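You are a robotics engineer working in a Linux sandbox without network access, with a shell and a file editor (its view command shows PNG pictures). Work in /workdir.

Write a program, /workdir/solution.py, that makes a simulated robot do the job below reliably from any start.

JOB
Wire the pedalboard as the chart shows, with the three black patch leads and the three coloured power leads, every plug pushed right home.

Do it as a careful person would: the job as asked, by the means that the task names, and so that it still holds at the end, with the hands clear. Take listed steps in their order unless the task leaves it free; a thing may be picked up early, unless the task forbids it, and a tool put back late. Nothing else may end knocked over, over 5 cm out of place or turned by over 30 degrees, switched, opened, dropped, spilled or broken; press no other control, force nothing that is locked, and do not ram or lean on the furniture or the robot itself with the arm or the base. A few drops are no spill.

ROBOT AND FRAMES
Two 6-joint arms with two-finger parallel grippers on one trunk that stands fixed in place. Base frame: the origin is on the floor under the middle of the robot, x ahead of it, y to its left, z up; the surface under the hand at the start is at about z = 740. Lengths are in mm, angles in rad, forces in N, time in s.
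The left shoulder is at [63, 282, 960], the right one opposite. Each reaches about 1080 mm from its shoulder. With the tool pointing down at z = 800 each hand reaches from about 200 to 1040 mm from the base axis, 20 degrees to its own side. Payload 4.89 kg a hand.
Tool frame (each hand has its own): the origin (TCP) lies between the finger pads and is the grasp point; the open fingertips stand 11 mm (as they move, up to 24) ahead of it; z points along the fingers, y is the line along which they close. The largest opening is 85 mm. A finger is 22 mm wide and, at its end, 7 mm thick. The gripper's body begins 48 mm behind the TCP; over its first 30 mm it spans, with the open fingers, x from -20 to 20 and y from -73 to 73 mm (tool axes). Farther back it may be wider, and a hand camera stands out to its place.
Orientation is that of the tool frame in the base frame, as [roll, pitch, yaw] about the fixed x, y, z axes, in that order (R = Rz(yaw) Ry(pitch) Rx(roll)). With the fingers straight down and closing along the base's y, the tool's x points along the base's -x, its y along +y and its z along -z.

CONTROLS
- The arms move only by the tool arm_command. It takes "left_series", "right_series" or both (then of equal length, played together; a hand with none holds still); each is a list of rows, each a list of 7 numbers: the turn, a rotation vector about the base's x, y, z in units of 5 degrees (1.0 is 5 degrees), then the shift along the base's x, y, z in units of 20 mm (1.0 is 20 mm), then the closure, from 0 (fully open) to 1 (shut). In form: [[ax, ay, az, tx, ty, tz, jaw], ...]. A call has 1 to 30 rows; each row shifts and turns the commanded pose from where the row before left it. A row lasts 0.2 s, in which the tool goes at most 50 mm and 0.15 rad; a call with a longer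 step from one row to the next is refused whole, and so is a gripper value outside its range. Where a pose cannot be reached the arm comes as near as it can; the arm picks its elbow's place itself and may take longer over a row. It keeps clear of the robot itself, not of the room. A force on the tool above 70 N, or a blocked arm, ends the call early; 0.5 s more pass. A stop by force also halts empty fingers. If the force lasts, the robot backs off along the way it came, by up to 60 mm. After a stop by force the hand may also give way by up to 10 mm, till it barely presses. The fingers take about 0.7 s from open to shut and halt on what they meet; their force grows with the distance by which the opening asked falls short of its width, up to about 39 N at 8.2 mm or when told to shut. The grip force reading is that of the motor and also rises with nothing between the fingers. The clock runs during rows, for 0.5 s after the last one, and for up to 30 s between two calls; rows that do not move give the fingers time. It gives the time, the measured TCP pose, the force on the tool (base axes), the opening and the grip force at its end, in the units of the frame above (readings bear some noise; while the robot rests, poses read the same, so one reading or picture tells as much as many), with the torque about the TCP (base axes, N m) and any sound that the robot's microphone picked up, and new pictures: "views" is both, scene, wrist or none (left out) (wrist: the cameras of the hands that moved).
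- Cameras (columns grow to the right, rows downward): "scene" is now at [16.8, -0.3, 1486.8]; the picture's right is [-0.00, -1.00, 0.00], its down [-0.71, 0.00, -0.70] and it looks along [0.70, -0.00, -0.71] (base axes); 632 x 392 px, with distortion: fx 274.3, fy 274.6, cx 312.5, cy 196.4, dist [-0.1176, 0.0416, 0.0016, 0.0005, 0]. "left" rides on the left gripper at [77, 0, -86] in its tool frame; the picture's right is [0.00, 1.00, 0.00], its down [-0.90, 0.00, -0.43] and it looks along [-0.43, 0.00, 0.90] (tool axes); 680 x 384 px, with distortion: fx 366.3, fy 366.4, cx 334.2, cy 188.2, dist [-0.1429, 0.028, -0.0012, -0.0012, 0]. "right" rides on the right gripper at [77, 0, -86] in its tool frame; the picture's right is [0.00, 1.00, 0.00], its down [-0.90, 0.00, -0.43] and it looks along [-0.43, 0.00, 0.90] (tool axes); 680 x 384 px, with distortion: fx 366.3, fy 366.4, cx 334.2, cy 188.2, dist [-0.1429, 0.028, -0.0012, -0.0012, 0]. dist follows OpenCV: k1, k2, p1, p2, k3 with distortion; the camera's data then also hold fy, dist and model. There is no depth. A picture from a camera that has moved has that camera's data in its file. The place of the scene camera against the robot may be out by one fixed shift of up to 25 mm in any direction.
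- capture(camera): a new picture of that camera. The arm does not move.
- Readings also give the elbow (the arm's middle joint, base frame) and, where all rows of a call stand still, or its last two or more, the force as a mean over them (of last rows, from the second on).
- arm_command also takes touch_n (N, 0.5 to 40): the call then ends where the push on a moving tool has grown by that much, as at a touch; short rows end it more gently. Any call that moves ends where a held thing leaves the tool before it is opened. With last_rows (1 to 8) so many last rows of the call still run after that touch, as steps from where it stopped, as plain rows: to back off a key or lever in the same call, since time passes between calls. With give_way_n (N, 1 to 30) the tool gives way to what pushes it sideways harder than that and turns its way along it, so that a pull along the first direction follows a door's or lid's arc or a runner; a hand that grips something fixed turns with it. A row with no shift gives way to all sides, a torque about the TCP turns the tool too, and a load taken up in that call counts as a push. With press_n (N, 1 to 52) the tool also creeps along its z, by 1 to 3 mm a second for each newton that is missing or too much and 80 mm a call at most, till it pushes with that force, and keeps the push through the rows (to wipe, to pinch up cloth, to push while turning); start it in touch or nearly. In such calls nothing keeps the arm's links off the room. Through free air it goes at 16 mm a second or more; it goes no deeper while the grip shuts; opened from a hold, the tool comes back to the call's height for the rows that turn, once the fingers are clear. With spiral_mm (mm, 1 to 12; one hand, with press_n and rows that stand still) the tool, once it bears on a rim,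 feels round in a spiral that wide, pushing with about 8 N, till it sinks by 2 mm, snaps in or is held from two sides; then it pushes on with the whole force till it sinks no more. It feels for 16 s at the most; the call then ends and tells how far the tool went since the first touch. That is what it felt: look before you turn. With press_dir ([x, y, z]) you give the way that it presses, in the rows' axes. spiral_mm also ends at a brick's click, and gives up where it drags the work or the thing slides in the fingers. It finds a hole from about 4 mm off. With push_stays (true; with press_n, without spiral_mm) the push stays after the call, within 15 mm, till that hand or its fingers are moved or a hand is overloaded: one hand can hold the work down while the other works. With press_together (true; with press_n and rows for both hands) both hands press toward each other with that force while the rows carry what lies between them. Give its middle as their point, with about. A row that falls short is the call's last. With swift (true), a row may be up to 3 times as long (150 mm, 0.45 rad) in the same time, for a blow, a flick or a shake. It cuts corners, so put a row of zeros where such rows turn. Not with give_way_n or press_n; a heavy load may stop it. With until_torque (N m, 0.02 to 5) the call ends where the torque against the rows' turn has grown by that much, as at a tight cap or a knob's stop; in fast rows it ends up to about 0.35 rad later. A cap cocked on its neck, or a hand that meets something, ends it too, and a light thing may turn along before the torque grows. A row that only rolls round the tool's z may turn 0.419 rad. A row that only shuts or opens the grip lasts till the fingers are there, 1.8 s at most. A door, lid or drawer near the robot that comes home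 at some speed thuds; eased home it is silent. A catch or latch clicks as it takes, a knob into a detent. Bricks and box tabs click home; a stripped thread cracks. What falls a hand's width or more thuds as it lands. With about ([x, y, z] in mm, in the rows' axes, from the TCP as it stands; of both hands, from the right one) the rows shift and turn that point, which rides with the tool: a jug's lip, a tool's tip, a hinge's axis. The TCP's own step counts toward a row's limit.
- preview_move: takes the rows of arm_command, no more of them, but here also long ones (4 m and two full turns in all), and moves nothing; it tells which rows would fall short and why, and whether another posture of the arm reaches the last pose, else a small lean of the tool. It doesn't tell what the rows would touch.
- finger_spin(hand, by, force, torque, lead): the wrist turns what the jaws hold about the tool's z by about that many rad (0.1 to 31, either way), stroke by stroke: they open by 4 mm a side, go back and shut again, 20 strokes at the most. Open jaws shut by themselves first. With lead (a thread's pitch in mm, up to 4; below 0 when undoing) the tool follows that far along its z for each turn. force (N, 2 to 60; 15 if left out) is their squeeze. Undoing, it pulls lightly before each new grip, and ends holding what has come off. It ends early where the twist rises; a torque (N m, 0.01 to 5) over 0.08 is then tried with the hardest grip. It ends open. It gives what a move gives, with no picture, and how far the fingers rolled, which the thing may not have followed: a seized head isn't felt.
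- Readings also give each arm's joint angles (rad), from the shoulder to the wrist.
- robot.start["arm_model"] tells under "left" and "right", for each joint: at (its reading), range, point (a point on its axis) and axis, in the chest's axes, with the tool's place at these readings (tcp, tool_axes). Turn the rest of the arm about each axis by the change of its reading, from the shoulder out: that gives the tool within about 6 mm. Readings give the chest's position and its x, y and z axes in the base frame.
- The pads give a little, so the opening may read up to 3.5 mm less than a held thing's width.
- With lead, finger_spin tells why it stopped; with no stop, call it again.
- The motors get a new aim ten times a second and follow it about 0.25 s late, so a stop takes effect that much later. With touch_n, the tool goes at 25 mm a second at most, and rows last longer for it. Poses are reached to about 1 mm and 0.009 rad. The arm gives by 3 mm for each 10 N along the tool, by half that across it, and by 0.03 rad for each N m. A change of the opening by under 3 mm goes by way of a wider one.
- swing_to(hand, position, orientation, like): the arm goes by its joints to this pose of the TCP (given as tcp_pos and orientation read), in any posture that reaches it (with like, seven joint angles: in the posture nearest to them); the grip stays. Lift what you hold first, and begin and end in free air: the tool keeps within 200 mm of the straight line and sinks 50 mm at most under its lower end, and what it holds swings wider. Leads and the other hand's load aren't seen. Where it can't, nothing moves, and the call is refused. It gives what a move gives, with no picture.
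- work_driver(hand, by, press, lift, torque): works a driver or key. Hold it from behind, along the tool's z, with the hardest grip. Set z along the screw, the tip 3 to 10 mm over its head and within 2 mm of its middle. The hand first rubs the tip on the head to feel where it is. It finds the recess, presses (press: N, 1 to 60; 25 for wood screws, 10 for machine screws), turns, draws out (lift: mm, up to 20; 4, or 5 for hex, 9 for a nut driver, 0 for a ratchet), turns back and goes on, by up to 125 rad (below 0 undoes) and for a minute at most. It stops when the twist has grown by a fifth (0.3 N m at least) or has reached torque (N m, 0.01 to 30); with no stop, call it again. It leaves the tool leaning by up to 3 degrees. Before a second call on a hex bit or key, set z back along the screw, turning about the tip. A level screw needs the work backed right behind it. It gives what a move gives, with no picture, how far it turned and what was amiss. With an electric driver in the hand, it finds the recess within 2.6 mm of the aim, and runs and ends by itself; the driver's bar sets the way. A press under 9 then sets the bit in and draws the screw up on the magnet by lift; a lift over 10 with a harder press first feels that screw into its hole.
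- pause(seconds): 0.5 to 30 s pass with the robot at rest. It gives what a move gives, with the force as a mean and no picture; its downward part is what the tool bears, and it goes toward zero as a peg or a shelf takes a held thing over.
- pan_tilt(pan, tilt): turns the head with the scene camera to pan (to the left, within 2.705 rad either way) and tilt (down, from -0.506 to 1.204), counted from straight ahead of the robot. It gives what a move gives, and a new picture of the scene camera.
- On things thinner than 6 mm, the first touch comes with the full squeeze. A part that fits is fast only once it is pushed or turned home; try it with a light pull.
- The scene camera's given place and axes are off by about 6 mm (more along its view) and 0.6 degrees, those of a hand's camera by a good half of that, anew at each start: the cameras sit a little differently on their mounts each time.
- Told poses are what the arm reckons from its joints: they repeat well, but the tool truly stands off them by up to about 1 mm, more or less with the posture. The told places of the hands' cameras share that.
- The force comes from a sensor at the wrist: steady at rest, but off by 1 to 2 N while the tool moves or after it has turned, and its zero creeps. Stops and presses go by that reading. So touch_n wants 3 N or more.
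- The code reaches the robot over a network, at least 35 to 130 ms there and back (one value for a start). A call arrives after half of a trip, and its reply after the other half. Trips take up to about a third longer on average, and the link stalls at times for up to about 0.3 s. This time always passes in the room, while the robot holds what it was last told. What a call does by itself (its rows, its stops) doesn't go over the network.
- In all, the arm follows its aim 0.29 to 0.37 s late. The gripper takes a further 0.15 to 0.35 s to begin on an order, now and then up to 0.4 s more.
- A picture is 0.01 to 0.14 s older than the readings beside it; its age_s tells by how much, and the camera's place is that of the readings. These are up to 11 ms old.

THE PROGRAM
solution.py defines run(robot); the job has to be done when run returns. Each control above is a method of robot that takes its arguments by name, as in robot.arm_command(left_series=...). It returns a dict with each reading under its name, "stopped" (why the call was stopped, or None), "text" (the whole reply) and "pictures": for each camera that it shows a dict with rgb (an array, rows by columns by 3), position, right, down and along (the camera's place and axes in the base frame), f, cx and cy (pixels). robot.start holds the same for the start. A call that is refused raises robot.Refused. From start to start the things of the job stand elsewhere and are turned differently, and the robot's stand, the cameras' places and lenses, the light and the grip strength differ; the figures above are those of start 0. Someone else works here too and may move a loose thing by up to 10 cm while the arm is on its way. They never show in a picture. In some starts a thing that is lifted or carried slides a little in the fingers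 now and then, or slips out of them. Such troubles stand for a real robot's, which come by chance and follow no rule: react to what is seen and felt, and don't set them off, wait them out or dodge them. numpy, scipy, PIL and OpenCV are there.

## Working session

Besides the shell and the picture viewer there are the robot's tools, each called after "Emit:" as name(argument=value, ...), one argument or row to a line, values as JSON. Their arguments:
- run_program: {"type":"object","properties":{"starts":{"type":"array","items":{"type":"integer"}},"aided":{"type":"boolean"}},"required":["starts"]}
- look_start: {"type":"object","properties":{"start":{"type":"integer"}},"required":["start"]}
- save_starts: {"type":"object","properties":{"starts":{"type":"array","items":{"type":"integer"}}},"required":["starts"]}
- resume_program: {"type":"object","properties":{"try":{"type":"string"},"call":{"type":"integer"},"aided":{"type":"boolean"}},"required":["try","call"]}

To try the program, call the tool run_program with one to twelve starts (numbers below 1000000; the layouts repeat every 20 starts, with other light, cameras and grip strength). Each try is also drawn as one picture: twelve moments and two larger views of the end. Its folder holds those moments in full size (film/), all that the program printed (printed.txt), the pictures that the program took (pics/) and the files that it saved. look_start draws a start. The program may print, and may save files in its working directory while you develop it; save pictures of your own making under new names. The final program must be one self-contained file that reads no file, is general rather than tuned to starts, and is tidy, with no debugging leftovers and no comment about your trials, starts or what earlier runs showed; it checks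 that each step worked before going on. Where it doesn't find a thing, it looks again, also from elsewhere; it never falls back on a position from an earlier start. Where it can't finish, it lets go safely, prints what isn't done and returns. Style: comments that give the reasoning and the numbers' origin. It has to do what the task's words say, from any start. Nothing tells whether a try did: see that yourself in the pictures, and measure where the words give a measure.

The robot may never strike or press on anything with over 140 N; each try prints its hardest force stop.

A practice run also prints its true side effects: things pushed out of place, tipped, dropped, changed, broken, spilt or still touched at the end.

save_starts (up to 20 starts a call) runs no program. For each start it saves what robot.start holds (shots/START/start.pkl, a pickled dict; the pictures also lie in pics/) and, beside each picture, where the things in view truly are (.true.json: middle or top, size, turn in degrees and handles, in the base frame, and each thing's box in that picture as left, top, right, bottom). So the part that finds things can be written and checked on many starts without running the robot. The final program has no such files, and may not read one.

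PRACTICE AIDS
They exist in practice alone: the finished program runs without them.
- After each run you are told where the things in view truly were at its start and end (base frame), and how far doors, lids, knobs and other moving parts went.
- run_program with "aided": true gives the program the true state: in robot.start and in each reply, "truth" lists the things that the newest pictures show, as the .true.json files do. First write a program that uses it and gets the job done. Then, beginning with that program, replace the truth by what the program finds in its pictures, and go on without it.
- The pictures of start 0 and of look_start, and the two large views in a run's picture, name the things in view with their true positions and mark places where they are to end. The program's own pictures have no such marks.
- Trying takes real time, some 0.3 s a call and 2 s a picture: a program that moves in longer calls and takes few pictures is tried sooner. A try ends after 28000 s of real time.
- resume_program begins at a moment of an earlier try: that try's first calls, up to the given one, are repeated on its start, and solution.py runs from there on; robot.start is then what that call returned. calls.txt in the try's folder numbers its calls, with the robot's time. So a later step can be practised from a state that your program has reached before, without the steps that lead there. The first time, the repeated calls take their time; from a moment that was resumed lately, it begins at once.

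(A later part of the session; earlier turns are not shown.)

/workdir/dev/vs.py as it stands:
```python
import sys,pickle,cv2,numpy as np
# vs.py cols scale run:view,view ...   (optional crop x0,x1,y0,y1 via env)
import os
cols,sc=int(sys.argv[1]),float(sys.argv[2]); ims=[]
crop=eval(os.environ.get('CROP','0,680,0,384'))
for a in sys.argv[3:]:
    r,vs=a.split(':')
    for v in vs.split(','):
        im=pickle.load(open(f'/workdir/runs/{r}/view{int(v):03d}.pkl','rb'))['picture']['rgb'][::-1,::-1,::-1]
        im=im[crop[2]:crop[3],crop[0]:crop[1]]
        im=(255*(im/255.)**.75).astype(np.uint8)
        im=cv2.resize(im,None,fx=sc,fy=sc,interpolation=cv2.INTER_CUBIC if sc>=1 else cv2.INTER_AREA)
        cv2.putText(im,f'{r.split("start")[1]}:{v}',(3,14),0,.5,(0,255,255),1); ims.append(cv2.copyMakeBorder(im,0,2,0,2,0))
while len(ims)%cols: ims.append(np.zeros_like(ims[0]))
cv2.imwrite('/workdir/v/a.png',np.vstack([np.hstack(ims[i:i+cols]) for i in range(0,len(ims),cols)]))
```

Emit:
run_program(
  starts=[21,22,24,25,26,29,30,31,34,35,37,38],
  aided=true,
)

```text
start 21: the program ran to its end; ended at 1072 s after 456 calls; force stops 0; side effects: none; picture: runs/014_start21/film.png
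truly, at the start (base frame, mm): black patch lead middle [737.0, 331.0, 744.0]; patch plug middle [829.0, 352.0, 746.0], turned -91.0 degrees; patch plug middle [829.0, 318.0, 746.0], turned -91.0 degrees; black patch lead middle [627.0, 398.0, 744.0]; patch plug middle [721.0, 392.0, 746.0], turned -104.0 degrees; patch plug middle [713.0, 359.0, 746.0], turned -104.0 degrees; black patch lead middle [567.0, 495.0, 744.0]; patch plug middle [660.0, 481.0, 746.0], turned -109.0 degrees; patch plug middle [649.0, 449.0, 746.0], turned -108.0 degrees; green power lead middle [625.0, -300.0, 744.0]; green power plug middle [709.0, -270.0, 745.0], turned -83.0 degrees; green power plug middle [715.0, -305.0, 745.0], turned -82.0 degrees; blue power lead middle [715.0, -275.0, 742.0]; blue power plug middle [836.0, -270.0, 745.0], turned -96.0 degrees; blue power plug middle [828.0, -303.0, 745.0], turned -95.0 degrees; orange power lead middle [782.0, -397.0, 742.0]
truly, at the end (base frame, mm): black patch lead middle [575.0, 142.0, 771.0]; patch plug middle [662.0, 117.0, 783.0], turned -91.0 degrees; patch plug middle [662.0, 162.0, 783.0], turned -90.0 degrees; black patch lead middle [574.0, -69.0, 773.0]; patch plug middle [661.0, -95.0, 783.0], turned -91.0 degrees; patch plug middle [661.0, -48.0, 783.0], turned -90.0 degrees; black patch lead middle [569.0, 33.0, 775.0]; patch plug middle [661.0, 57.0, 783.0], turned -90.0 degrees; patch plug middle [661.0, 12.0, 783.0], turned -90.0 degrees; green power lead middle [583.0, -67.0, 760.0]; green power plug middle [655.0, -127.0, 783.0], turned 89.0 degrees; green power plug middle [656.0, -18.0, 783.0], turned -90.0 degrees; blue power lead middle [589.0, -12.0, 764.0]; blue power plug middle [655.0, -157.0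, 783.0], turned -90.0 degrees; blue power plug middle [656.0, 87.0, 783.0], turned -90.0 degrees; orange power lead middle [553.0, 4.0, 762.0]
FUZZ OUT: the plug isn't where it was seen
CHORUS 9V: the cable isn't where it was seen
CHORUS 9V: no free stretch of the blue cable is within reach
FUZZ 9V: the fingers shut on nothing
FUZZ 9V: the fingers shut on nothing
FUZZ 9V: the fingers shut on nothing
FUZZ 9V: the fingers shut on nothing
FUZZ 9V: the fingers shut on nothing
FUZZ 9V: the fingers shut on nothing
FUZZ 9V: the fingers shut on nothing
All twelve plugs are home.

start 22: the program ran to its end; ended at 1921 s after 854 calls; force stops 0; side effects: none; picture: runs/014_start22/film.png
truly, at the start (base frame, mm): black patch lead middle [675.0, 247.0, 744.0]; patch plug middle [763.0, 279.0, 746.0], turned -80.0 degrees; patch plug middle [769.0, 245.0, 746.0], turned -80.0 degrees; black patch lead middle [633.0, 330.0, 744.0]; patch plug middle [725.0, 347.0, 746.0], turned -90.0 degrees; patch plug middle [725.0, 313.0, 746.0], turned -90.0 degrees; black patch lead middle [720.0, 415.0, 744.0]; patch plug middle [813.0, 430.0, 746.0], turned -92.0 degrees; patch plug middle [812.0, 396.0, 746.0], turned -91.0 degrees; green power lead middle [619.0, -291.0, 743.0]; green power plug middle [707.0, -310.0, 745.0], turned -113.0 degrees; green power plug middle [693.0, -342.0, 745.0], turned -113.0 degrees; blue power lead middle [720.0, -369.0, 742.0]; blue power plug middle [838.0, -341.0, 745.0], turned -91.0 degrees; blue power plug middle [837.0, -375.0, 745.0], turned -91.0 degrees; orange power lead middle [622.0, -468.0, 742.0]
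truly, at the end (base frame, mm): black patch lead middle [573.0, -89.0, 769.0]; patch plug middle [654.0, -128.0, 783.0], turned -99.0 degrees; patch plug middle [661.0, -82.0, 783.0], turned -98.0 degrees; black patch lead middle [588.0, 16.0, 773.0]; patch plug middle [671.0, -22.0, 783.0], turned -99.0 degrees; patch plug middle [678.0, 22.0, 783.0], turned -99.0 degrees; black patch lead middle [599.0, 117.0, 776.0]; patch plug middle [694.0, 126.0, 783.0], turned -99.0 degrees; patch plug middle [687.0, 81.0, 783.0], turned -99.0 degrees; green power lead middle [571.0, -92.0, 767.0]; green power plug middle [661.0, -51.0, 783.0], turned -98.0 degrees; green power plug middle [644.0, -159.0, 783.0], turned -99.0 degrees; blue power lead middle [573.0, -60.0, 771.0]; blue power plug middle [639.0, -189.0, 783.0], turned -99.0 degrees; blue power plug middle [677.0, 52.0, 783.0], turned -99.0 degrees; orange power lead middle [355.0, -291.0, 743.0]
FUZZ OUT: the plug isn't where it was seen
CHORUS 9V: the fingers shut on nothing
CHORUS 9V: the fingers shut on nothing
CHORUS 9V: the fingers shut on nothing
CHORUS 9V: the fingers shut on nothing
CHORUS 9V: the fingers shut on nothing
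CHORUS 9V: the fingers shut on nothing
FUZZ 9V: the fingers shut on nothing
FUZZ 9V: the fingers shut on nothing
FUZZ 9V: the fingers shut on nothing
FUZZ 9V: the fingers shut on nothing
FUZZ 9V: the fingers shut on nothing
FUZZ 9V: the fingers shut on nothing
CHORUS 9V: the fingers shut on nothing
CHORUS 9V: the fingers shut on nothing
CHORUS 9V: the fingers shut on nothing
CHORUS 9V: the fingers shut on nothing
CHORUS 9V: the fingers shut on nothing
CHORUS 9V: the fingers shut on nothing
FUZZ 9V: the fingers shut on nothing
FUZZ 9V: the fingers shut on nothing
FUZZ 9V: the fingers shut on nothing
FUZZ 9V: the fingers shut on nothing
FUZZ 9V: the fingers shut on nothing
FUZZ 9V: the fingers shut on nothing
FUZZ 9V: the fingers shut on nothing
FUZZ 9V: the fingers shut on nothing
FUZZ 9V: the fingers shut on nothing
FUZZ 9V: the fingers shut on nothing
FUZZ 9V: the fingers shut on nothing
FUZZ 9V: the fingers shut on nothing
Not done: FUZZ 9V, POWER FUZZ

start 24: the program ran to its end; ended at 649 s after 282 calls; force stops 0; side effects: none; picture: runs/014_start24/film.png
truly, at the start (base frame, mm): black patch lead middle [539.0, 227.0, 744.0]; patch plug middle [625.0, 266.0, 746.0], turned -76.0 degrees; patch plug middle [633.0, 233.0, 746.0], turned -76.0 degrees; black patch lead middle [768.0, 364.0, 744.0]; patch plug middle [862.0, 365.0, 746.0], turned -100.0 degrees; patch plug middle [856.0, 332.0, 746.0], turned -100.0 degrees; black patch lead middle [739.0, 499.0, 744.0]; patch plug middle [821.0, 546.0, 746.0], turned -71.0 degrees; patch plug middle [832.0, 513.0, 746.0], turned -71.0 degrees; green power lead middle [570.0, -162.0, 743.0]; green power plug middle [659.0, -161.0, 745.0], turned -100.0 degrees; green power plug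 middle [653.0, -195.0, 745.0], turned -100.0 degrees; blue power lead middle [678.0, -230.0, 742.0]; blue power plug middle [797.0, -241.0, 745.0], turned -103.0 degrees; blue power plug middle [789.0, -274.0, 745.0], turned -103.0 degrees; orange power lead middle [803.0, -345.0, 742.0]
truly, at the end (base frame, mm): black patch lead middle [625.0, 78.0, 773.0]; patch plug middle [712.0, 52.0, 783.0], turned -92.0 degrees; patch plug middle [713.0, 97.0, 783.0], turned -91.0 degrees; black patch lead middle [623.0, -27.0, 774.0]; patch plug middle [710.0, -55.0, 783.0], turned -92.0 degrees; patch plug middle [711.0, -8.0, 783.0], turned -91.0 degrees; black patch lead middle [623.0, 180.0, 773.0]; patch plug middle [715.0, 202.0, 783.0], turned -91.0 degrees; patch plug middle [715.0, 157.0, 783.0], turned -91.0 degrees; green power lead middle [624.0, -30.0, 765.0]; green power plug middle [706.0, 22.0, 783.0], turned -91.0 degrees; green power plug middle [704.0, -87.0, 783.0], turned -91.0 degrees; blue power lead middle [611.0, 6.0, 762.0]; blue power plug middle [709.0, 127.0, 783.0], turned -91.0 degrees; blue power plug middle [704.0, -117.0, 783.0], turned -91.0 degrees; orange power lead middle [600.0, 45.0, 765.0]
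All twelve plugs are home.

start 25: the program ran to its end; ended at 686 s after 295 calls; force stops 0; side effects: none; picture: runs/014_start25/film.png
truly, at the start (base frame, mm): black patch lead middle [514.0, 174.0, 744.0]; patch plug middle [599.0, 215.0, 746.0], turned -74.0 degrees; patch plug middle [608.0, 182.0, 746.0], turned -74.0 degrees; black patch lead middle [705.0, 337.0, 744.0]; patch plug middle [799.0, 336.0, 746.0], turned -101.0 degrees; patch plug middle [793.0, 302.0, 746.0], turned -101.0 degrees; black patch lead middle [573.0, 373.0, 744.0]; patch plug middle [658.0, 412.0, 746.0], turned -76.0 degrees; patch plug middle [667.0, 379.0, 746.0], turned -76.0 degrees; green power lead middle [563.0, -290.0, 743.0]; green power plug middle [652.0, -304.0, 745.0], turned -110.0 degrees; green power plug middle [640.0, -336.0, 745.0], turned -110.0 degrees; blue power lead middle [711.0, -375.0, 742.0]; blue power plug middle [828.0, -351.0, 745.0], turned -87.0 degrees; blue power plug middle [830.0, -385.0, 745.0], turned -87.0 degrees; orange power lead middle [760.0, -427.0, 742.0]
truly, at the end (base frame, mm): black patch lead middle [586.0, 83.0, 770.0]; patch plug middle [673.0, 60.0, 783.0], turned -90.0 degrees; patch plug middle [673.0, 105.0, 783.0], turned -89.0 degrees; black patch lead middle [582.0, -25.0, 776.0]; patch plug middle [674.0, 0.0, 783.0], turned -89.0 degrees; patch plug middle [675.0, -45.0, 783.0], turned -89.0 degrees; black patch lead middle [589.0, -127.0, 772.0]; patch plug middle [676.0, -152.0, 783.0], turned -90.0 degrees; patch plug middle [676.0, -105.0, 783.0], turned -89.0 degrees; green power lead middle [593.0, -133.0, 778.0]; green power plug middle [671.0, -184.0, 783.0], turned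 -90.0 degrees; green power plug middle [670.0, -75.0, 783.0], turned -89.0 degrees; blue power lead middle [573.0, -94.0, 762.0]; blue power plug middle [669.0, 30.0, 783.0], turned -89.0 degrees; blue power plug middle [672.0, -214.0, 783.0], turned -89.0 degrees; orange power lead middle [563.0, -57.0, 764.0]
CHORUS OUT: the plug isn't where it was seen
All twelve plugs are home.

start 26: the program ran to its end; ended at 984 s after 403 calls; force stops 0; side effects: none; picture: runs/014_start26/film.png
truly, at the start (base frame, mm): black patch lead middle [653.0, 360.0, 744.0]; patch plug middle [746.0, 378.0, 746.0], turned -89.0 degrees; patch plug middle [746.0, 344.0, 746.0], turned -89.0 degrees; black patch lead middle [734.0, 456.0, 744.0]; patch plug middle [828.0, 451.0, 746.0], turned -104.0 degrees; patch plug middle [820.0, 417.0, 746.0], turned -104.0 degrees; black patch lead middle [685.0, 509.0, 744.0]; patch plug middle [770.0, 549.0, 746.0], turned -75.0 degrees; patch plug middle [779.0, 516.0, 746.0], turned -75.0 degrees; green power lead middle [691.0, -263.0, 742.0]; green power plug middle [759.0, -204.0, 745.0], turned -60.0 degrees; green power plug middle [776.0, -234.0, 745.0], turned -60.0 degrees; blue power lead middle [780.0, -245.0, 746.0]; blue power plug middle [897.0, -266.0, 745.0], turned -108.0 degrees; blue power plug middle [886.0, -298.0, 745.0], turned -108.0 degrees; orange power lead middle [630.0, -392.0, 742.0]
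truly, at the end (base frame, mm): black patch lead middle [607.0, -5.0, 769.0]; patch plug middle [692.0, -34.0, 783.0], turned -93.0 degrees; patch plug middle [694.0, 13.0, 783.0], turned -92.0 degrees; black patch lead middle [605.0, 98.0, 775.0]; patch plug middle [698.0, 118.0, 783.0], turned -92.0 degrees; patch plug middle [696.0, 73.0, 783.0], turned -93.0 degrees; black patch lead middle [610.0, 203.0, 773.0]; patch plug middle [703.0, 223.0, 783.0], turned -92.0 degrees; patch plug middle [701.0, 178.0, 783.0], turned -92.0 degrees; green power lead middle [608.0, -10.0, 774.0]; green power plug middle [685.0, -66.0, 783.0], turned -93.0 degrees; green power plug middle [690.0, 43.0, 783.0], turned -92.0 degrees; blue power lead middle [631.0, 23.0, 782.0]; blue power plug middle [694.0, 148.0, 783.0], turned 87.0 degrees; blue power plug middle [684.0, -96.0, 783.0], turned 88.0 degrees; orange power lead middle [595.0, 71.0, 770.0]
CHORUS 9V: the fingers shut on nothing
CHORUS 9V: the fingers shut on nothing
CHORUS 9V: the fingers shut on nothing
CHORUS 9V: the cable isn't where it was seen
CHORUS 9V: the fingers shut on nothing
CHORUS 9V: the fingers shut on nothing
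CHORUS 9V: the fingers shut on nothing
CHORUS 9V: the fingers shut on nothing
CHORUS 9V: the fingers shut on nothing
All twelve plugs are home.

start 29: the program ran to its end; ended at 574 s after 274 calls; force stops 0; side effects: none; picture: runs/014_start29/film.png
truly, at the start (base frame, mm): black patch lead middle [727.0, 220.0, 744.0]; patch plug middle [797.0, 281.0, 746.0], turned -56.0 degrees; patch plug middle [816.0, 253.0, 746.0], turned -56.0 degrees; black patch lead middle [552.0, 302.0, 744.0]; patch plug middle [638.0, 342.0, 747.0], turned -76.0 degrees; patch plug middle [646.0, 308.0, 746.0], turned -76.0 degrees; black patch lead middle [701.0, 382.0, 744.0]; patch plug middle [771.0, 445.0, 746.0], turned -59.0 degrees; patch plug middle [789.0, 416.0, 746.0], turned -59.0 degrees; green power lead middle [467.0, -204.0, 743.0]; green power plug middle [555.0, -221.0, 745.0], turned -112.0 degrees; green power plug middle [542.0, -253.0, 745.0], turned -112.0 degrees; blue power lead middle [674.0, -292.0, 742.0]; blue power plug middle [788.0, -333.0, 745.0], turned -127.0 degrees; blue power plug middle [768.0, -360.0, 745.0], turned -127.0 degrees; orange power lead middle [677.0, -446.0, 742.0]
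truly, at the end (base frame, mm): black patch lead middle [537.0, -41.0, 766.0]; patch plug middle [623.0, -49.0, 783.0], turned -82.0 degrees; patch plug middle [617.0, -5.0, 783.0], turned -82.0 degrees; black patch lead middle [543.0, -146.0, 775.0]; patch plug middle [631.0, -109.0, 783.0], turned -82.0 degrees; patch plug middle [638.0, -155.0, 783.0], turned -82.0 degrees; black patch lead middle [515.0, 63.0, 773.0]; patch plug middle [602.0, 99.0, 783.0], turned -82.0 degrees; patch plug middle [609.0, 55.0, 783.0], turned -82.0 degrees; green power lead middle [549.0, -145.0, 764.0]; green power plug middle [622.0, -80.0, 783.0], turned -82.0 degrees; green power plug middle [637.0, -187.0, 783.0], turned -83.0 degrees; blue power lead middle [530.0, -109.0, 773.0]; blue power plug middle [641.0, -217.0, 783.0], turned 97.0 degrees; blue power plug middle [607.0, 24.0, 783.0], turned -82.0 degrees; orange power lead middle [513.0, -74.0, 766.0]
All twelve plugs are home.

start 30: the program ran to its end; ended at 1140 s after 491 calls; force stops 0; side effects: none; picture: runs/014_start30/film.png
truly, at the start (base frame, mm): black patch lead middle [611.0, 257.0, 744.0]; patch plug middle [703.0, 278.0, 746.0], turned -88.0 degrees; patch plug middle [705.0, 244.0, 746.0], turned -88.0 degrees; black patch lead middle [651.0, 329.0, 744.0]; patch plug middle [742.0, 351.0, 746.0], turned -87.0 degrees; patch plug middle [744.0, 317.0, 746.0], turned -87.0 degrees; black patch lead middle [682.0, 437.0, 744.0]; patch plug middle [776.0, 437.0, 746.0], turned -101.0 degrees; patch plug middle [770.0, 403.0, 746.0], turned -100.0 degrees; green power lead middle [505.0, -351.0, 743.0]; green power plug middle [589.0, -320.0, 745.0], turned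 -81.0 degrees; green power plug middle [594.0, -353.0, 745.0], turned -81.0 degrees; blue power lead middle [649.0, -390.0, 742.0]; blue power plug middle [756.0, -337.0, 745.0], turned -71.0 degrees; blue power plug middle [767.0, -369.0, 745.0], turned -71.0 degrees; orange power lead middle [603.0, -541.0, 742.0]
truly, at the end (base frame, mm): black patch lead middle [509.0, -134.0, 769.0]; patch plug middle [597.0, -152.0, 783.0], turned -85.0 degrees; patch plug middle [593.0, -105.0, 783.0], turned -85.0 degrees; black patch lead middle [498.0, -29.0, 777.0]; patch plug middle [588.0, -45.0, 783.0], turned -85.0 degrees; patch plug middle [584.0, -1.0, 783.0], turned -85.0 degrees; black patch lead middle [485.0, 72.0, 774.0]; patch plug middle [575.0, 104.0, 783.0], turned -85.0 degrees; patch plug middle [579.0, 59.0, 783.0], turned -85.0 degrees; green power lead middle [508.0, -138.0, 765.0]; green power plug middle [585.0, -76.0, 783.0], turned -85.0 degrees; green power plug middle [595.0, -185.0, 783.0], turned -85.0 degrees; blue power lead middle [499.0, -98.0, 771.0]; blue power plug middle [576.0, 29.0, 783.0], turned 95.0 degrees; blue power plug middle [597.0, -214.0, 783.0], turned 95.0 degrees; orange power lead middle [495.0, -64.0, 773.0]
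CHORUS 9V: the fingers shut on nothing
FUZZ 9V: the fingers shut on nothing
FUZZ 9V: the fingers shut on nothing
FUZZ 9V: the fingers shut on nothing
FUZZ 9V: the fingers shut on nothing
FUZZ 9V: the fingers shut on nothing
FUZZ 9V: no free stretch of the orange cable is within reach
FUZZ 9V: the fingers shut on nothing
FUZZ 9V: the fingers shut on nothing
FUZZ 9V: no free stretch of the orange cable is within reach
FUZZ 9V: the fingers shut on nothing
FUZZ 9V: the fingers shut on nothing
FUZZ 9V: the fingers shut on nothing
FUZZ 9V: the fingers shut on nothing
All twelve plugs are home.

start 31: the program ran to its end; ended at 843 s after 377 calls; force stops 0; side effects: none; picture: runs/014_start31/film.png
truly, at the start (base frame, mm): black patch lead middle [580.0, 275.0, 744.0]; patch plug middle [663.0, 319.0, 746.0], turned -73.0 degrees; patch plug middle [673.0, 286.0, 746.0], turned -73.0 degrees; black patch lead middle [760.0, 462.0, 744.0]; patch plug middle [846.0, 424.0, 746.0], turned -124.0 degrees; patch plug middle [827.0, 396.0, 746.0], turned -124.0 degrees; black patch lead middle [535.0, 424.0, 744.0]; patch plug middle [609.0, 482.0, 746.0], turned -62.0 degrees; patch plug middle [625.0, 452.0, 746.0], turned -62.0 degrees; green power lead middle [557.0, -238.0, 743.0]; green power plug middle [646.0, -233.0, 745.0], turned -97.0 degrees; green power plug middle [642.0, -266.0, 745.0], turned -97.0 degrees; blue power lead middle [728.0, -330.0, 742.0]; blue power plug middle [843.0, -299.0, 745.0], turned -83.0 degrees; blue power plug middle [847.0, -333.0, 745.0], turned -83.0 degrees; orange power lead middle [633.0, -370.0, 742.0]
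truly, at the end (base frame, mm): black patch lead middle [602.0, -78.0, 770.0]; patch plug middle [689.0, -103.0, 783.0], turned -90.0 degrees; patch plug middle [688.0, -56.0, 783.0], turned -89.0 degrees; black patch lead middle [596.0, 123.0, 773.0]; patch plug middle [686.0, 154.0, 783.0], turned -90.0 degrees; patch plug middle [687.0, 109.0, 783.0], turned -89.0 degrees; black patch lead middle [595.0, 24.0, 775.0]; patch plug middle [687.0, 49.0, 783.0], turned -89.0 degrees; patch plug middle [688.0, 4.0, 783.0], turned -89.0 degrees; green power lead middle [601.0, -81.0, 766.0]; green power plug middle [683.0, -26.0, 783.0], turned -89.0 degrees; green power plug middle [684.0, -135.0, 783.0], turned -90.0 degrees; blue power lead middle [590.0, -46.0, 767.0]; blue power plug middle [682.0, 79.0, 783.0], turned -89.0 degrees; blue power plug middle [684.0, -165.0, 783.0], turned -90.0 degrees; orange power lead middle [575.0, -5.0, 769.0]
CHORUS 9V: the fingers shut on nothing
CHORUS 9V: the fingers shut on nothing
CHORUS 9V: the fingers shut on nothing
CHORUS 9V: the fingers shut on nothing
All twelve plugs are home.

start 34: the program ran to its end; ended at 1549 s after 655 calls; force stops 0; side effects: none; picture: runs/014_start34/film.png
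truly, at the start (base frame, mm): black patch lead middle [757.0, 258.0, 744.0]; patch plug middle [850.0, 270.0, 746.0], turned -93.0 degrees; patch plug middle [848.0, 236.0, 746.0], turned -93.0 degrees; black patch lead middle [850.0, 381.0, 744.0]; patch plug middle [944.0, 377.0, 746.0], turned -115.0 degrees; patch plug middle [930.0, 346.0, 746.0], turned -115.0 degrees; black patch lead middle [716.0, 378.0, 744.0]; patch plug middle [794.0, 431.0, 746.0], turned -66.0 degrees; patch plug middle [807.0, 400.0, 746.0], turned -66.0 degrees; green power lead middle [704.0, -318.0, 743.0]; green power plug middle [793.0, -307.0, 745.0], turned -94.0 degrees; green power plug middle [791.0, -341.0, 745.0], turned -94.0 degrees; blue power lead middle [900.0, -372.0, 742.0]; blue power plug middle [1019.0, -365.0, 745.0], turned -95.0 degrees; blue power plug middle [1016.0, -399.0, 745.0], turned -95.0 degrees; orange power lead middle [861.0, -543.0, 742.0]
truly, at the end (base frame, mm): black patch lead middle [617.0, 207.0, 744.0]; patch plug middle [703.0, 256.0, 746.0], turned -63.0 degrees; patch plug middle [707.0, 216.0, 747.0], turned -79.0 degrees; black patch lead middle [613.0, 205.0, 750.0]; patch plug middle [703.0, 230.0, 747.0], turned -94.0 degrees; patch plug middle [676.0, 257.0, 747.0], turned -57.0 degrees; black patch lead middle [707.0, -154.0, 771.0]; patch plug middle [792.0, -112.0, 783.0], turned -79.0 degrees; patch plug middle [800.0, -159.0, 783.0], turned -79.0 degrees; green power lead middle [708.0, -153.0, 774.0]; green power plug middle [781.0, -84.0, 783.0], turned -79.0 degrees; green power plug middle [801.0, -191.0, 783.0], turned -79.0 degrees; blue power lead middle [688.0, -120.0, 763.0]; blue power plug middle [761.0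, 19.0, 783.0], turned -79.0 degrees; blue power plug middle [807.0, -220.0, 783.0], turned -79.0 degrees; orange power lead middle [674.0, -87.0, 763.0]
ECHO IN: the fingers shut on nothing
ECHO IN: no free stretch of the black cable is within reach
ECHO IN: the fingers shut on nothing
ECHO IN: no free stretch of the black cable is within reach
ECHO IN: the fingers shut on nothing
ECHO IN: the fingers shut on nothing
ECHO IN: no free stretch of the black cable is within reach
ECHO IN: the fingers shut on nothing
ECHO IN: no free stretch of the black cable is within reach
ECHO IN: the fingers shut on nothing
ECHO IN: no free stretch of the black cable is within reach
FUZZ 9V: the fingers shut on nothing
FUZZ 9V: the fingers shut on nothing
FUZZ 9V: the fingers shut on nothing
FUZZ 9V: the fingers shut on nothing
FUZZ 9V: the fingers shut on nothing
FUZZ 9V: the fingers shut on nothing
ECHO IN: the fingers shut on nothing
ECHO IN: no free stretch of the black cable is within reach
ECHO IN: the fingers shut on nothing
ECHO IN: no free stretch of the black cable is within reach
ECHO IN: the fingers shut on nothing
ECHO IN: no free stretch of the black cable is within reach
ECHO IN: the fingers shut on nothing
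ECHO IN: no free stretch of the black cable is within reach
ECHO IN: the fingers shut on nothing
ECHO IN: no free stretch of the black cable is within reach
ECHO IN: the fingers shut on nothing
ECHO IN: no free stretch of the black cable is within reach
FUZZ 9V: the fingers shut on nothing
FUZZ 9V: the fingers shut on nothing
ECHO IN: the fingers shut on nothing
ECHO IN: no free stretch of the black cable is within reach
ECHO IN: the fingers shut on nothing
ECHO IN: no free stretch of the black cable is within reach
ECHO IN: the fingers shut on nothing
ECHO IN: no free stretch of the black cable is within reach
ECHO IN: the fingers shut on nothing
ECHO IN: no free stretch of the black cable is within reach
ECHO IN: the fingers shut on nothing
ECHO IN: no free stretch of the black cable is within reach
ECHO IN: the fingers shut on nothing
ECHO IN: no free stretch of the black cable is within reach
Not done: ECHO IN, CHORUS OUT, CHORUS IN, FUZZ OUT

start 35: the program ran to its end; ended at 1176 s after 515 calls; force stops 0; side effects: none; picture: runs/014_start35/film.png
truly, at the start (base frame, mm): black patch lead middle [664.0, 259.0, 744.0]; patch plug middle [758.0, 268.0, 746.0], turned -95.0 degrees; patch plug middle [755.0, 234.0, 746.0], turned -95.0 degrees; black patch lead middle [809.0, 361.0, 748.0]; patch plug middle [903.0, 369.0, 746.0], turned -97.0 degrees; patch plug middle [899.0, 335.0, 746.0], turned -97.0 degrees; black patch lead middle [702.0, 322.0, 744.0]; patch plug middle [791.0, 351.0, 746.0], turned -83.0 degrees; patch plug middle [796.0, 317.0, 746.0], turned -83.0 degrees; green power lead middle [698.0, -283.0, 743.0]; green power plug middle [782.0, -316.0, 745.0], turned -123.0 degrees; green power plug middle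 [763.0, -345.0, 745.0], turned -123.0 degrees; blue power lead middle [771.0, -433.0, 742.0]; blue power plug middle [872.0, -369.0, 745.0], turned -66.0 degrees; blue power plug middle [886.0, -400.0, 745.0], turned -66.0 degrees; orange power lead middle [818.0, -521.0, 742.0]
truly, at the end (base frame, mm): black patch lead middle [633.0, -141.0, 768.0]; patch plug middle [720.0, -157.0, 783.0], turned -84.0 degrees; patch plug middle [715.0, -111.0, 783.0], turned -83.0 degrees; black patch lead middle [606.0, 68.0, 778.0]; patch plug middle [696.0, 53.0, 783.0], turned -84.0 degrees; patch plug middle [691.0, 98.0, 783.0], turned -83.0 degrees; black patch lead middle [614.0, -41.0, 775.0]; patch plug middle [703.0, -6.0, 783.0], turned -84.0 degrees; patch plug middle [708.0, -51.0, 783.0], turned -83.0 degrees; green power lead middle [637.0, -143.0, 772.0]; green power plug middle [719.0, -190.0, 783.0], turned -83.0 degrees; green power plug middle [706.0, -82.0, 783.0], turned -83.0 degrees; blue power lead middle [625.0, -105.0, 769.0]; blue power plug middle [694.0, 23.0, 783.0], turned 97.0 degrees; blue power plug middle [722.0, -219.0, 783.0], turned 96.0 degrees; orange power lead middle [603.0, -74.0, 764.0]
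CHORUS 9V: the fingers shut on nothing
CHORUS 9V: the fingers shut on nothing
CHORUS 9V: the fingers shut on nothing
CHORUS 9V: the fingers shut on nothing
CHORUS 9V: the fingers shut on nothing
CHORUS 9V: the fingers shut on nothing
FUZZ 9V: the fingers shut on nothing
FUZZ 9V: the fingers shut on nothing
CHORUS 9V: the fingers shut on nothing
CHORUS 9V: the fingers shut on nothing
CHORUS 9V: the fingers shut on nothing
All twelve plugs are home.

start 37: the program ran to its end; ended at 646 s after 286 calls; force stops 0; side effects: none; picture: runs/014_start37/film.png
truly, at the start (base frame, mm): black patch lead middle [626.0, 262.0, 744.0]; patch plug middle [719.0, 280.0, 746.0], turned -90.0 degrees; patch plug middle [719.0, 246.0, 746.0], turned -90.0 degrees; black patch lead middle [624.0, 330.0, 744.0]; patch plug middle [717.0, 346.0, 746.0], turned -91.0 degrees; patch plug middle [717.0, 312.0, 746.0], turned -91.0 degrees; black patch lead middle [587.0, 393.0, 744.0]; patch plug middle [666.0, 445.0, 746.0], turned -67.0 degrees; patch plug middle [679.0, 414.0, 746.0], turned -67.0 degrees; green power lead middle [605.0, -300.0, 743.0]; green power plug middle [695.0, -298.0, 745.0], turned -99.0 degrees; green power plug middle [689.0, -331.0, 745.0], turned -99.0 degrees; blue power lead middle [680.0, -355.0, 743.0]; blue power plug middle [795.0, -317.0, 745.0], turned -99.0 degrees; blue power plug middle [790.0, -350.0, 745.0], turned -99.0 degrees; orange power lead middle [794.0, -402.0, 742.0]
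truly, at the end (base frame, mm): black patch lead middle [580.0, -117.0, 769.0]; patch plug middle [668.0, -136.0, 783.0], turned -86.0 degrees; patch plug middle [665.0, -89.0, 783.0], turned -85.0 degrees; black patch lead middle [571.0, -12.0, 771.0]; patch plug middle [660.0, -29.0, 783.0], turned -86.0 degrees; patch plug middle [656.0, 16.0, 783.0], turned -85.0 degrees; black patch lead middle [558.0, 89.0, 774.0]; patch plug middle [648.0, 120.0, 783.0], turned -85.0 degrees; patch plug middle [651.0, 75.0, 783.0], turned -86.0 degrees; green power lead middle [590.0, -125.0, 788.0]; green power plug middle [666.0, -168.0, 783.0], turned -85.0 degrees; green power plug middle [657.0, -60.0, 783.0], turned -85.0 degrees; blue power lead middle [563.0, -91.0, 766.0]; blue power plug middle [649.0, 45.0, 783.0], turned -85.0 degrees; blue power plug middle [668.0, -198.0, 783.0], turned -86.0 degrees; orange power lead middle [564.0, -47.0, 777.0]
ECHO 9V: stopped in row 11 (right hand): the held thing left the tool; the commanded pose is now the measured one
All twelve plugs are home.

start 38: the program ran to its end; ended at 756 s after 323 calls; force stops 0; side effects: none; picture: runs/014_start38/film.png
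truly, at the start (base frame, mm): black patch lead middle [528.0, 262.0, 744.0]; patch plug middle [622.0, 265.0, 746.0], turned -99.0 degrees; patch plug middle [617.0, 232.0, 746.0], turned -99.0 degrees; black patch lead middle [630.0, 322.0, 744.0]; patch plug middle [724.0, 323.0, 746.0], turned -100.0 degrees; patch plug middle [718.0, 289.0, 746.0], turned -100.0 degrees; black patch lead middle [630.0, 438.0, 744.0]; patch plug middle [723.0, 425.0, 746.0], turned -108.0 degrees; patch plug middle [713.0, 393.0, 746.0], turned -108.0 degrees; green power lead middle [725.0, -311.0, 743.0]; green power plug middle [809.0, -281.0, 745.0], turned -82.0 degrees; green power plug middle [814.0, -315.0, 745.0], turned -82.0 degrees; blue power lead middle [597.0, -382.0, 742.0]; blue power plug middle [710.0, -344.0, 745.0], turned -80.0 degrees; blue power plug middle [716.0, -377.0, 745.0], turned -80.0 degrees; orange power lead middle [757.0, -473.0, 742.0]
truly, at the end (base frame, mm): black patch lead middle [516.0, -140.0, 769.0]; patch plug middle [604.0, -157.0, 783.0], turned -84.0 degrees; patch plug middle [599.0, -111.0, 783.0], turned -83.0 degrees; black patch lead middle [493.0, 68.0, 771.0]; patch plug middle [582.0, 53.0, 783.0], turned -84.0 degrees; patch plug middle [577.0, 98.0, 783.0], turned -84.0 degrees; black patch lead middle [499.0, -40.0, 773.0]; patch plug middle [588.0, -6.0, 783.0], turned -84.0 degrees; patch plug middle [593.0, -51.0, 783.0], turned -84.0 degrees; green power lead middle [516.0, -144.0, 764.0]; green power plug middle [591.0, -82.0, 783.0], turned -84.0 degrees; green power plug middle [602.0, -190.0, 783.0], turned -84.0 degrees; blue power lead middle [494.0, -109.0, 772.0]; blue power plug middle [580.0,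 23.0, 783.0], turned -84.0 degrees; blue power plug middle [606.0, -220.0, 783.0], turned -84.0 degrees; orange power lead middle [497.0, -70.0, 770.0]
ECHO 9V: the fingers shut on nothing
FUZZ 9V: the fingers shut on nothing
All twelve plugs are home.
```

```bash
cd /workdir; python3 dev/brief.py '014_start21' 014_start31 014_start37 014_start38 014_start25 | sed 's/the fingers shut on nothing/N/g' | cut -c1-900; grep -h -A4 "# cable" runs/014*/log.txt | grep "# pinch" | awk '{printf "%.1f/%s ", $3,$4}' | cut -c1-1500
```

```text
## 014_start21
FUZZ OUT: v43 {the plug isn't where it was seen} v46 CABLE [pinch 0.9 w3.6] v49 [pinch 0.2 w12.9] v50 h[17.4 15.5] -7.3 v51 h[17. 15.9] -7.3 hole [-0.3 0. ] push(4 lack -0.3 F18.7) v52 gap-0.3 
ECHO 9V: v63 [pinch 3.9 w10.1] v67 [pinch 0.4 w10.1] v68 h[16. 19.4] 0.0 v69 h[16. 19.4] 0.1 hole [ 0.5 -0. ] push(3 lack 0.2 F9.0) v70 gap0.09 
CHORUS 9V: v83 CABLE {the cable isn't where it was seen} v88 {no free stretch of the blue cable is within reach} v94 CABLE [pinch 2.0 w1.7] v97 [pinch 0.4 w9.5] v98 h[17.2 19.4] 0.3 v99 h[17. 19.5] 0.6 hole [-0.2 -0. ] push(4 lack -0.1 F12.4) v100 gap-1.7 
FUZZ 9V: v110 CABLE [pinch 0.4 w2.8] v114 [pinch 10.2 w0.0] {N} v118 CABLE [pinch 0.3 w5.3] v122 [pinch 9.4 w0.0] {N} v126 CABLE [pinch 0.3 w4.5] v129 STOP#332 [pinch 9.7 w0.0] {N} v132 CABLE [pinch 0.4 w2.8] v136 [pinch 10.0 w0.0] {N} v140 CABLE [pinch 0.2 w2.5] v144 [pinch 10.2 w0.0] {N} v148 CABLE [pinch 0.3 w2.5] v152 [pinch 9.9 w0.0] {N} 
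inspect: v154 0.5 0.3 0.5 0.3 0.6 0.0 0.3 0.2 0.1 0.3 
FUZZ 9V: v158 [pinch 10.0 w0.0] {N} v162 CABLE [pinch 0.1 w4.5] v165 [pinch 0.2 w9.5] v166 h[15.8 18.6] -2.1 v167 h[15.7 18.7] -2.0 hole [-0.3 0.1] push(3 lack 0.1 F11.3) v168 gap0.39 
inspect: v176 0.9 0.9 0.7 0.9 0.9 1.1 0.4 0.5 0.5 0.4 0.5 0.7 {All twelve plugs are home.} 
> 456 t=1072.1 r=1864 arm r  F 16.3 15.1 14.5 14.6 17.5 18.7 9.0 8.4 12.4 12.3 11.3 11.2
## 014_start31
FUZZ OUT: v43 [pinch 3.6 w12.8] v46 [pinch 0.4 w12.8] v47 h[18.2 17.7] -0.5 v48 h[17.8 18. ] -0.1 hole [-0.5 -0.1] push(5 lack -0.4 F18.4) v49 gap-0.5 
CHORUS 9V: v73 CABLE [pinch 0.4 w2.9] v77 [pinch 10.0 w0.0] {N} v81 CABLE [pinch 0.2 w2.9] v85 [pinch 9.9 w0.0] {N} v89 CABLE [pinch 0.2 w3.2] v92 [pinch 10.5 w0.0] {N} v96 CABLE [pinch 0.5 w2.9] v100 [pinch 10.0 w0.0] {N} v104 CABLE [pinch 0.2 w3.2] v107 [pinch 2.9 w9.9] v110 [pinch 0.2 w9.9] v111 h[16.3 19.2] -0.0 v112 h[16.3 19.2] -0.0 hole [-0.3 -0.2] push(4 lack 0.2 F11.4) v113 gap0.09 
inspect: v138 0.5 0.4 0.3 0.4 0.6 0.9 0.1 0.0 0.4 0.1 0.4 0.3 {All twelve plugs are home.} 
> 377 t=843.3 r=1443 arm r n F 17.9 18.2 12.4 16.2 15.9 18.4 13.5 12.9 11.4 9.1 16.0 12.0
## 014_start37
ECHO 9V: v57 [pinch 4.5 w9.2] STOP#148 {stopped in row 11 (right hand): the held thing left the tool; the comm} v61 [pinch 0.1 w10.1] v62 h[17.4 19.1] 0.3 v63 h[17.4 19.1] 0.4 hole [ 0.6 -0.1] push(4 lack -0.1 F12.2) v64 gap0.09 
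inspect: v106 0.1 0.1 -0.3 -0.2 0.1 0.2 0.4 0.4 0.5 0.5 0.9 1.1 {All twelve plugs are home.} 
> 286 t=646.0 r=1141 arm r n F 13.0 14.5 15.9 15.0 15.2 15.2 12.2 13.5 15.1 9.5 13.2 12.7
## 014_start38
ECHO 9V: v57 CABLE [pinch 0.2 w3.2] v61 [pinch 9.7 w0.0] {N} v65 CABLE [pinch 0.0 w2.8] v68 [pinch 0.0 w10.0] v69 h[15.4 18.9] 0.8 v70 h[15.5 18.8] 0.8 hole [0.2 0.3] push(3 lack 0.5 F10.9) v71 gap0.69 
FUZZ 9V: v98 CABLE [pinch 0.0 w2.8] v102 [pinch 9.9 w0.0] {N} v106 CABLE [pinch 0.1 w3.2] v110 [pinch 0.1 w9.6] v111 h[15.3 19.1] -0.0 v112 h[15.4 18.9] 0.7 hole [0.6 0.2] push(3 lack 0.3 F12.5) v113 gap0.79 
inspect: v121 -0.1 -0.1 -0.2 0.0 0.1 0.3 0.0 0.0 0.2 -0.2 -0.1 0.2 {All twelve plugs are home.} 
> 323 t=755.6 r=1275 arm r n F 13.7 15.6 11.9 13.4 13.5 17.5 10.9 14.6 8.1 10.9 12.5 11.0
## 014_start25
RETURN: v11 [pinch 0.0 w12.8] v12 h[19.2 17.5] -0.0 v13 h[19. 17.6] 0.1 hole None push(6 lack -3.4 F15.6) v14 gap1.81 
ECHO OUT: v17 [pinch 0.2 w12.8] v18 h[19.2 17.1] -1.8 v19 h[18.1 18. ] -1.0 hole None push(6 lack -1.6 F15.8) v20 gap-0.0 
ECHO IN: v24 [pinch 0.1 w12.8] v25 h[18.6 17.5] -0.2 v26 h[18.5 17.6] -0.1 hole None push(6 lack -2.6 F15.9) v27 gap0.20 
CHORUS OUT: v30 {the plug isn't where it was seen} v33 CABLE [pinch 0.1 w4.0] v36 [pinch 0.2 w12.8] v37 h[18. 17.6] -0.2 v38 h[17.1 18.4] 0.5 hole None push(5 lack -1.2 F14.2) v39 gap-0.2 
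CHORUS IN: v43 [pinch 0.2 w12.8] v44 h[19. 17.6] -0.4 v45 h[18.7 17.8] -0.2 hole None push(6 lack -3.1 F16.8) v46 gap0.10 
FUZZ OUT: v49 [pinch 0.2 w12.8] v50 h[19. 17.3] -1.4 v51 h[18.2 17.8] -1.0 hole None push(6 lack -1.9 F15.9) v52 gap-0.2 
inspect: v108 0.5 0.5 0.3 0.5 0.4 0.7 0.1 0.2 0.1 0.1 0.1 0.5 {All twelve plugs are home.} 
> 295 t=686.4 r=1163 arm r n F 15.6 15.8 15.9 14.2 16.8 15.9 12.6 12.8 10.6 13.7 15.0 13.4
0.9/3.6 2.0/1.7 2.0/1.7 0.4/2.8 0.3/5.3 0.3/4.5 0.4/2.8 0.2/2.5 0.3/2.5 0.1/4.5 0.1/3.6 0.2/2.8 0.2/2.8 0.4/5.2 0.3/4.4 0.3/3.2 0.2/2.8 0.2/2.8 0.2/2.8 0.1/2.8 0.0/2.8 0.1/2.8 0.7/2.8 0.2/3.2 0.3/2.8 0.2/2.8 0.3/4.4 0.3/4.4 0.3/4.4 0.1/4.4 0.1/3.2 0.1/2.8 0.1/3.2 0.1/2.8 0.5/2.8 0.2/2.8 0.4/2.8 0.1/2.8 0.2/2.8 0.1/3.6 0.1/3.2 0.3/2.8 0.0/2.8 0.2/2.8 0.1/4.0 0.4/2.7 0.4/3.1 -0.1/2.7 0.6/0.0 0.6/0.0 -0.1/2.7 -0.1/2.7 0.0/2.7 0.9/2.3 0.2/2.9 0.1/2.7 0.1/3.0 0.1/2.7 0.1/2.7 0.3/2.7 0.0/2.7 0.7/3.0 0.5/3.0 0.1/3.0 0.1/3.0 0.0/2.7 0.4/2.9 0.2/2.9 0.2/3.2 0.5/2.9 0.2/3.2 0.2/2.9 2.0/3.9 0.6/2.9 1.3/2.3 0.5/2.9 0.6/2.9 0.5/3.9 0.4/2.3 0.4/2.9 0.5/2.9 0.5/2.1 0.2/2.9 0.1/2.9 0.5/2.9 0.3/2.9 0.3/2.9 0.1/2.9 0.4/2.9 0.4/2.9 0.2/2.9 0.2/2.9 0.2/2.9 0.2/2.9 0.0/3.1 0.1/2.8 0.2/3.2 0.0/2.8 0.0/2.8 0.0/2.8 0.1/3.2 
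```

```bash
cd /workdir && python3 dev/vs.py 4 0.6 014_start31:71,73,74,77,81,82,85,89 014_start34:22,23,26,27
```

```text
(no output)
```

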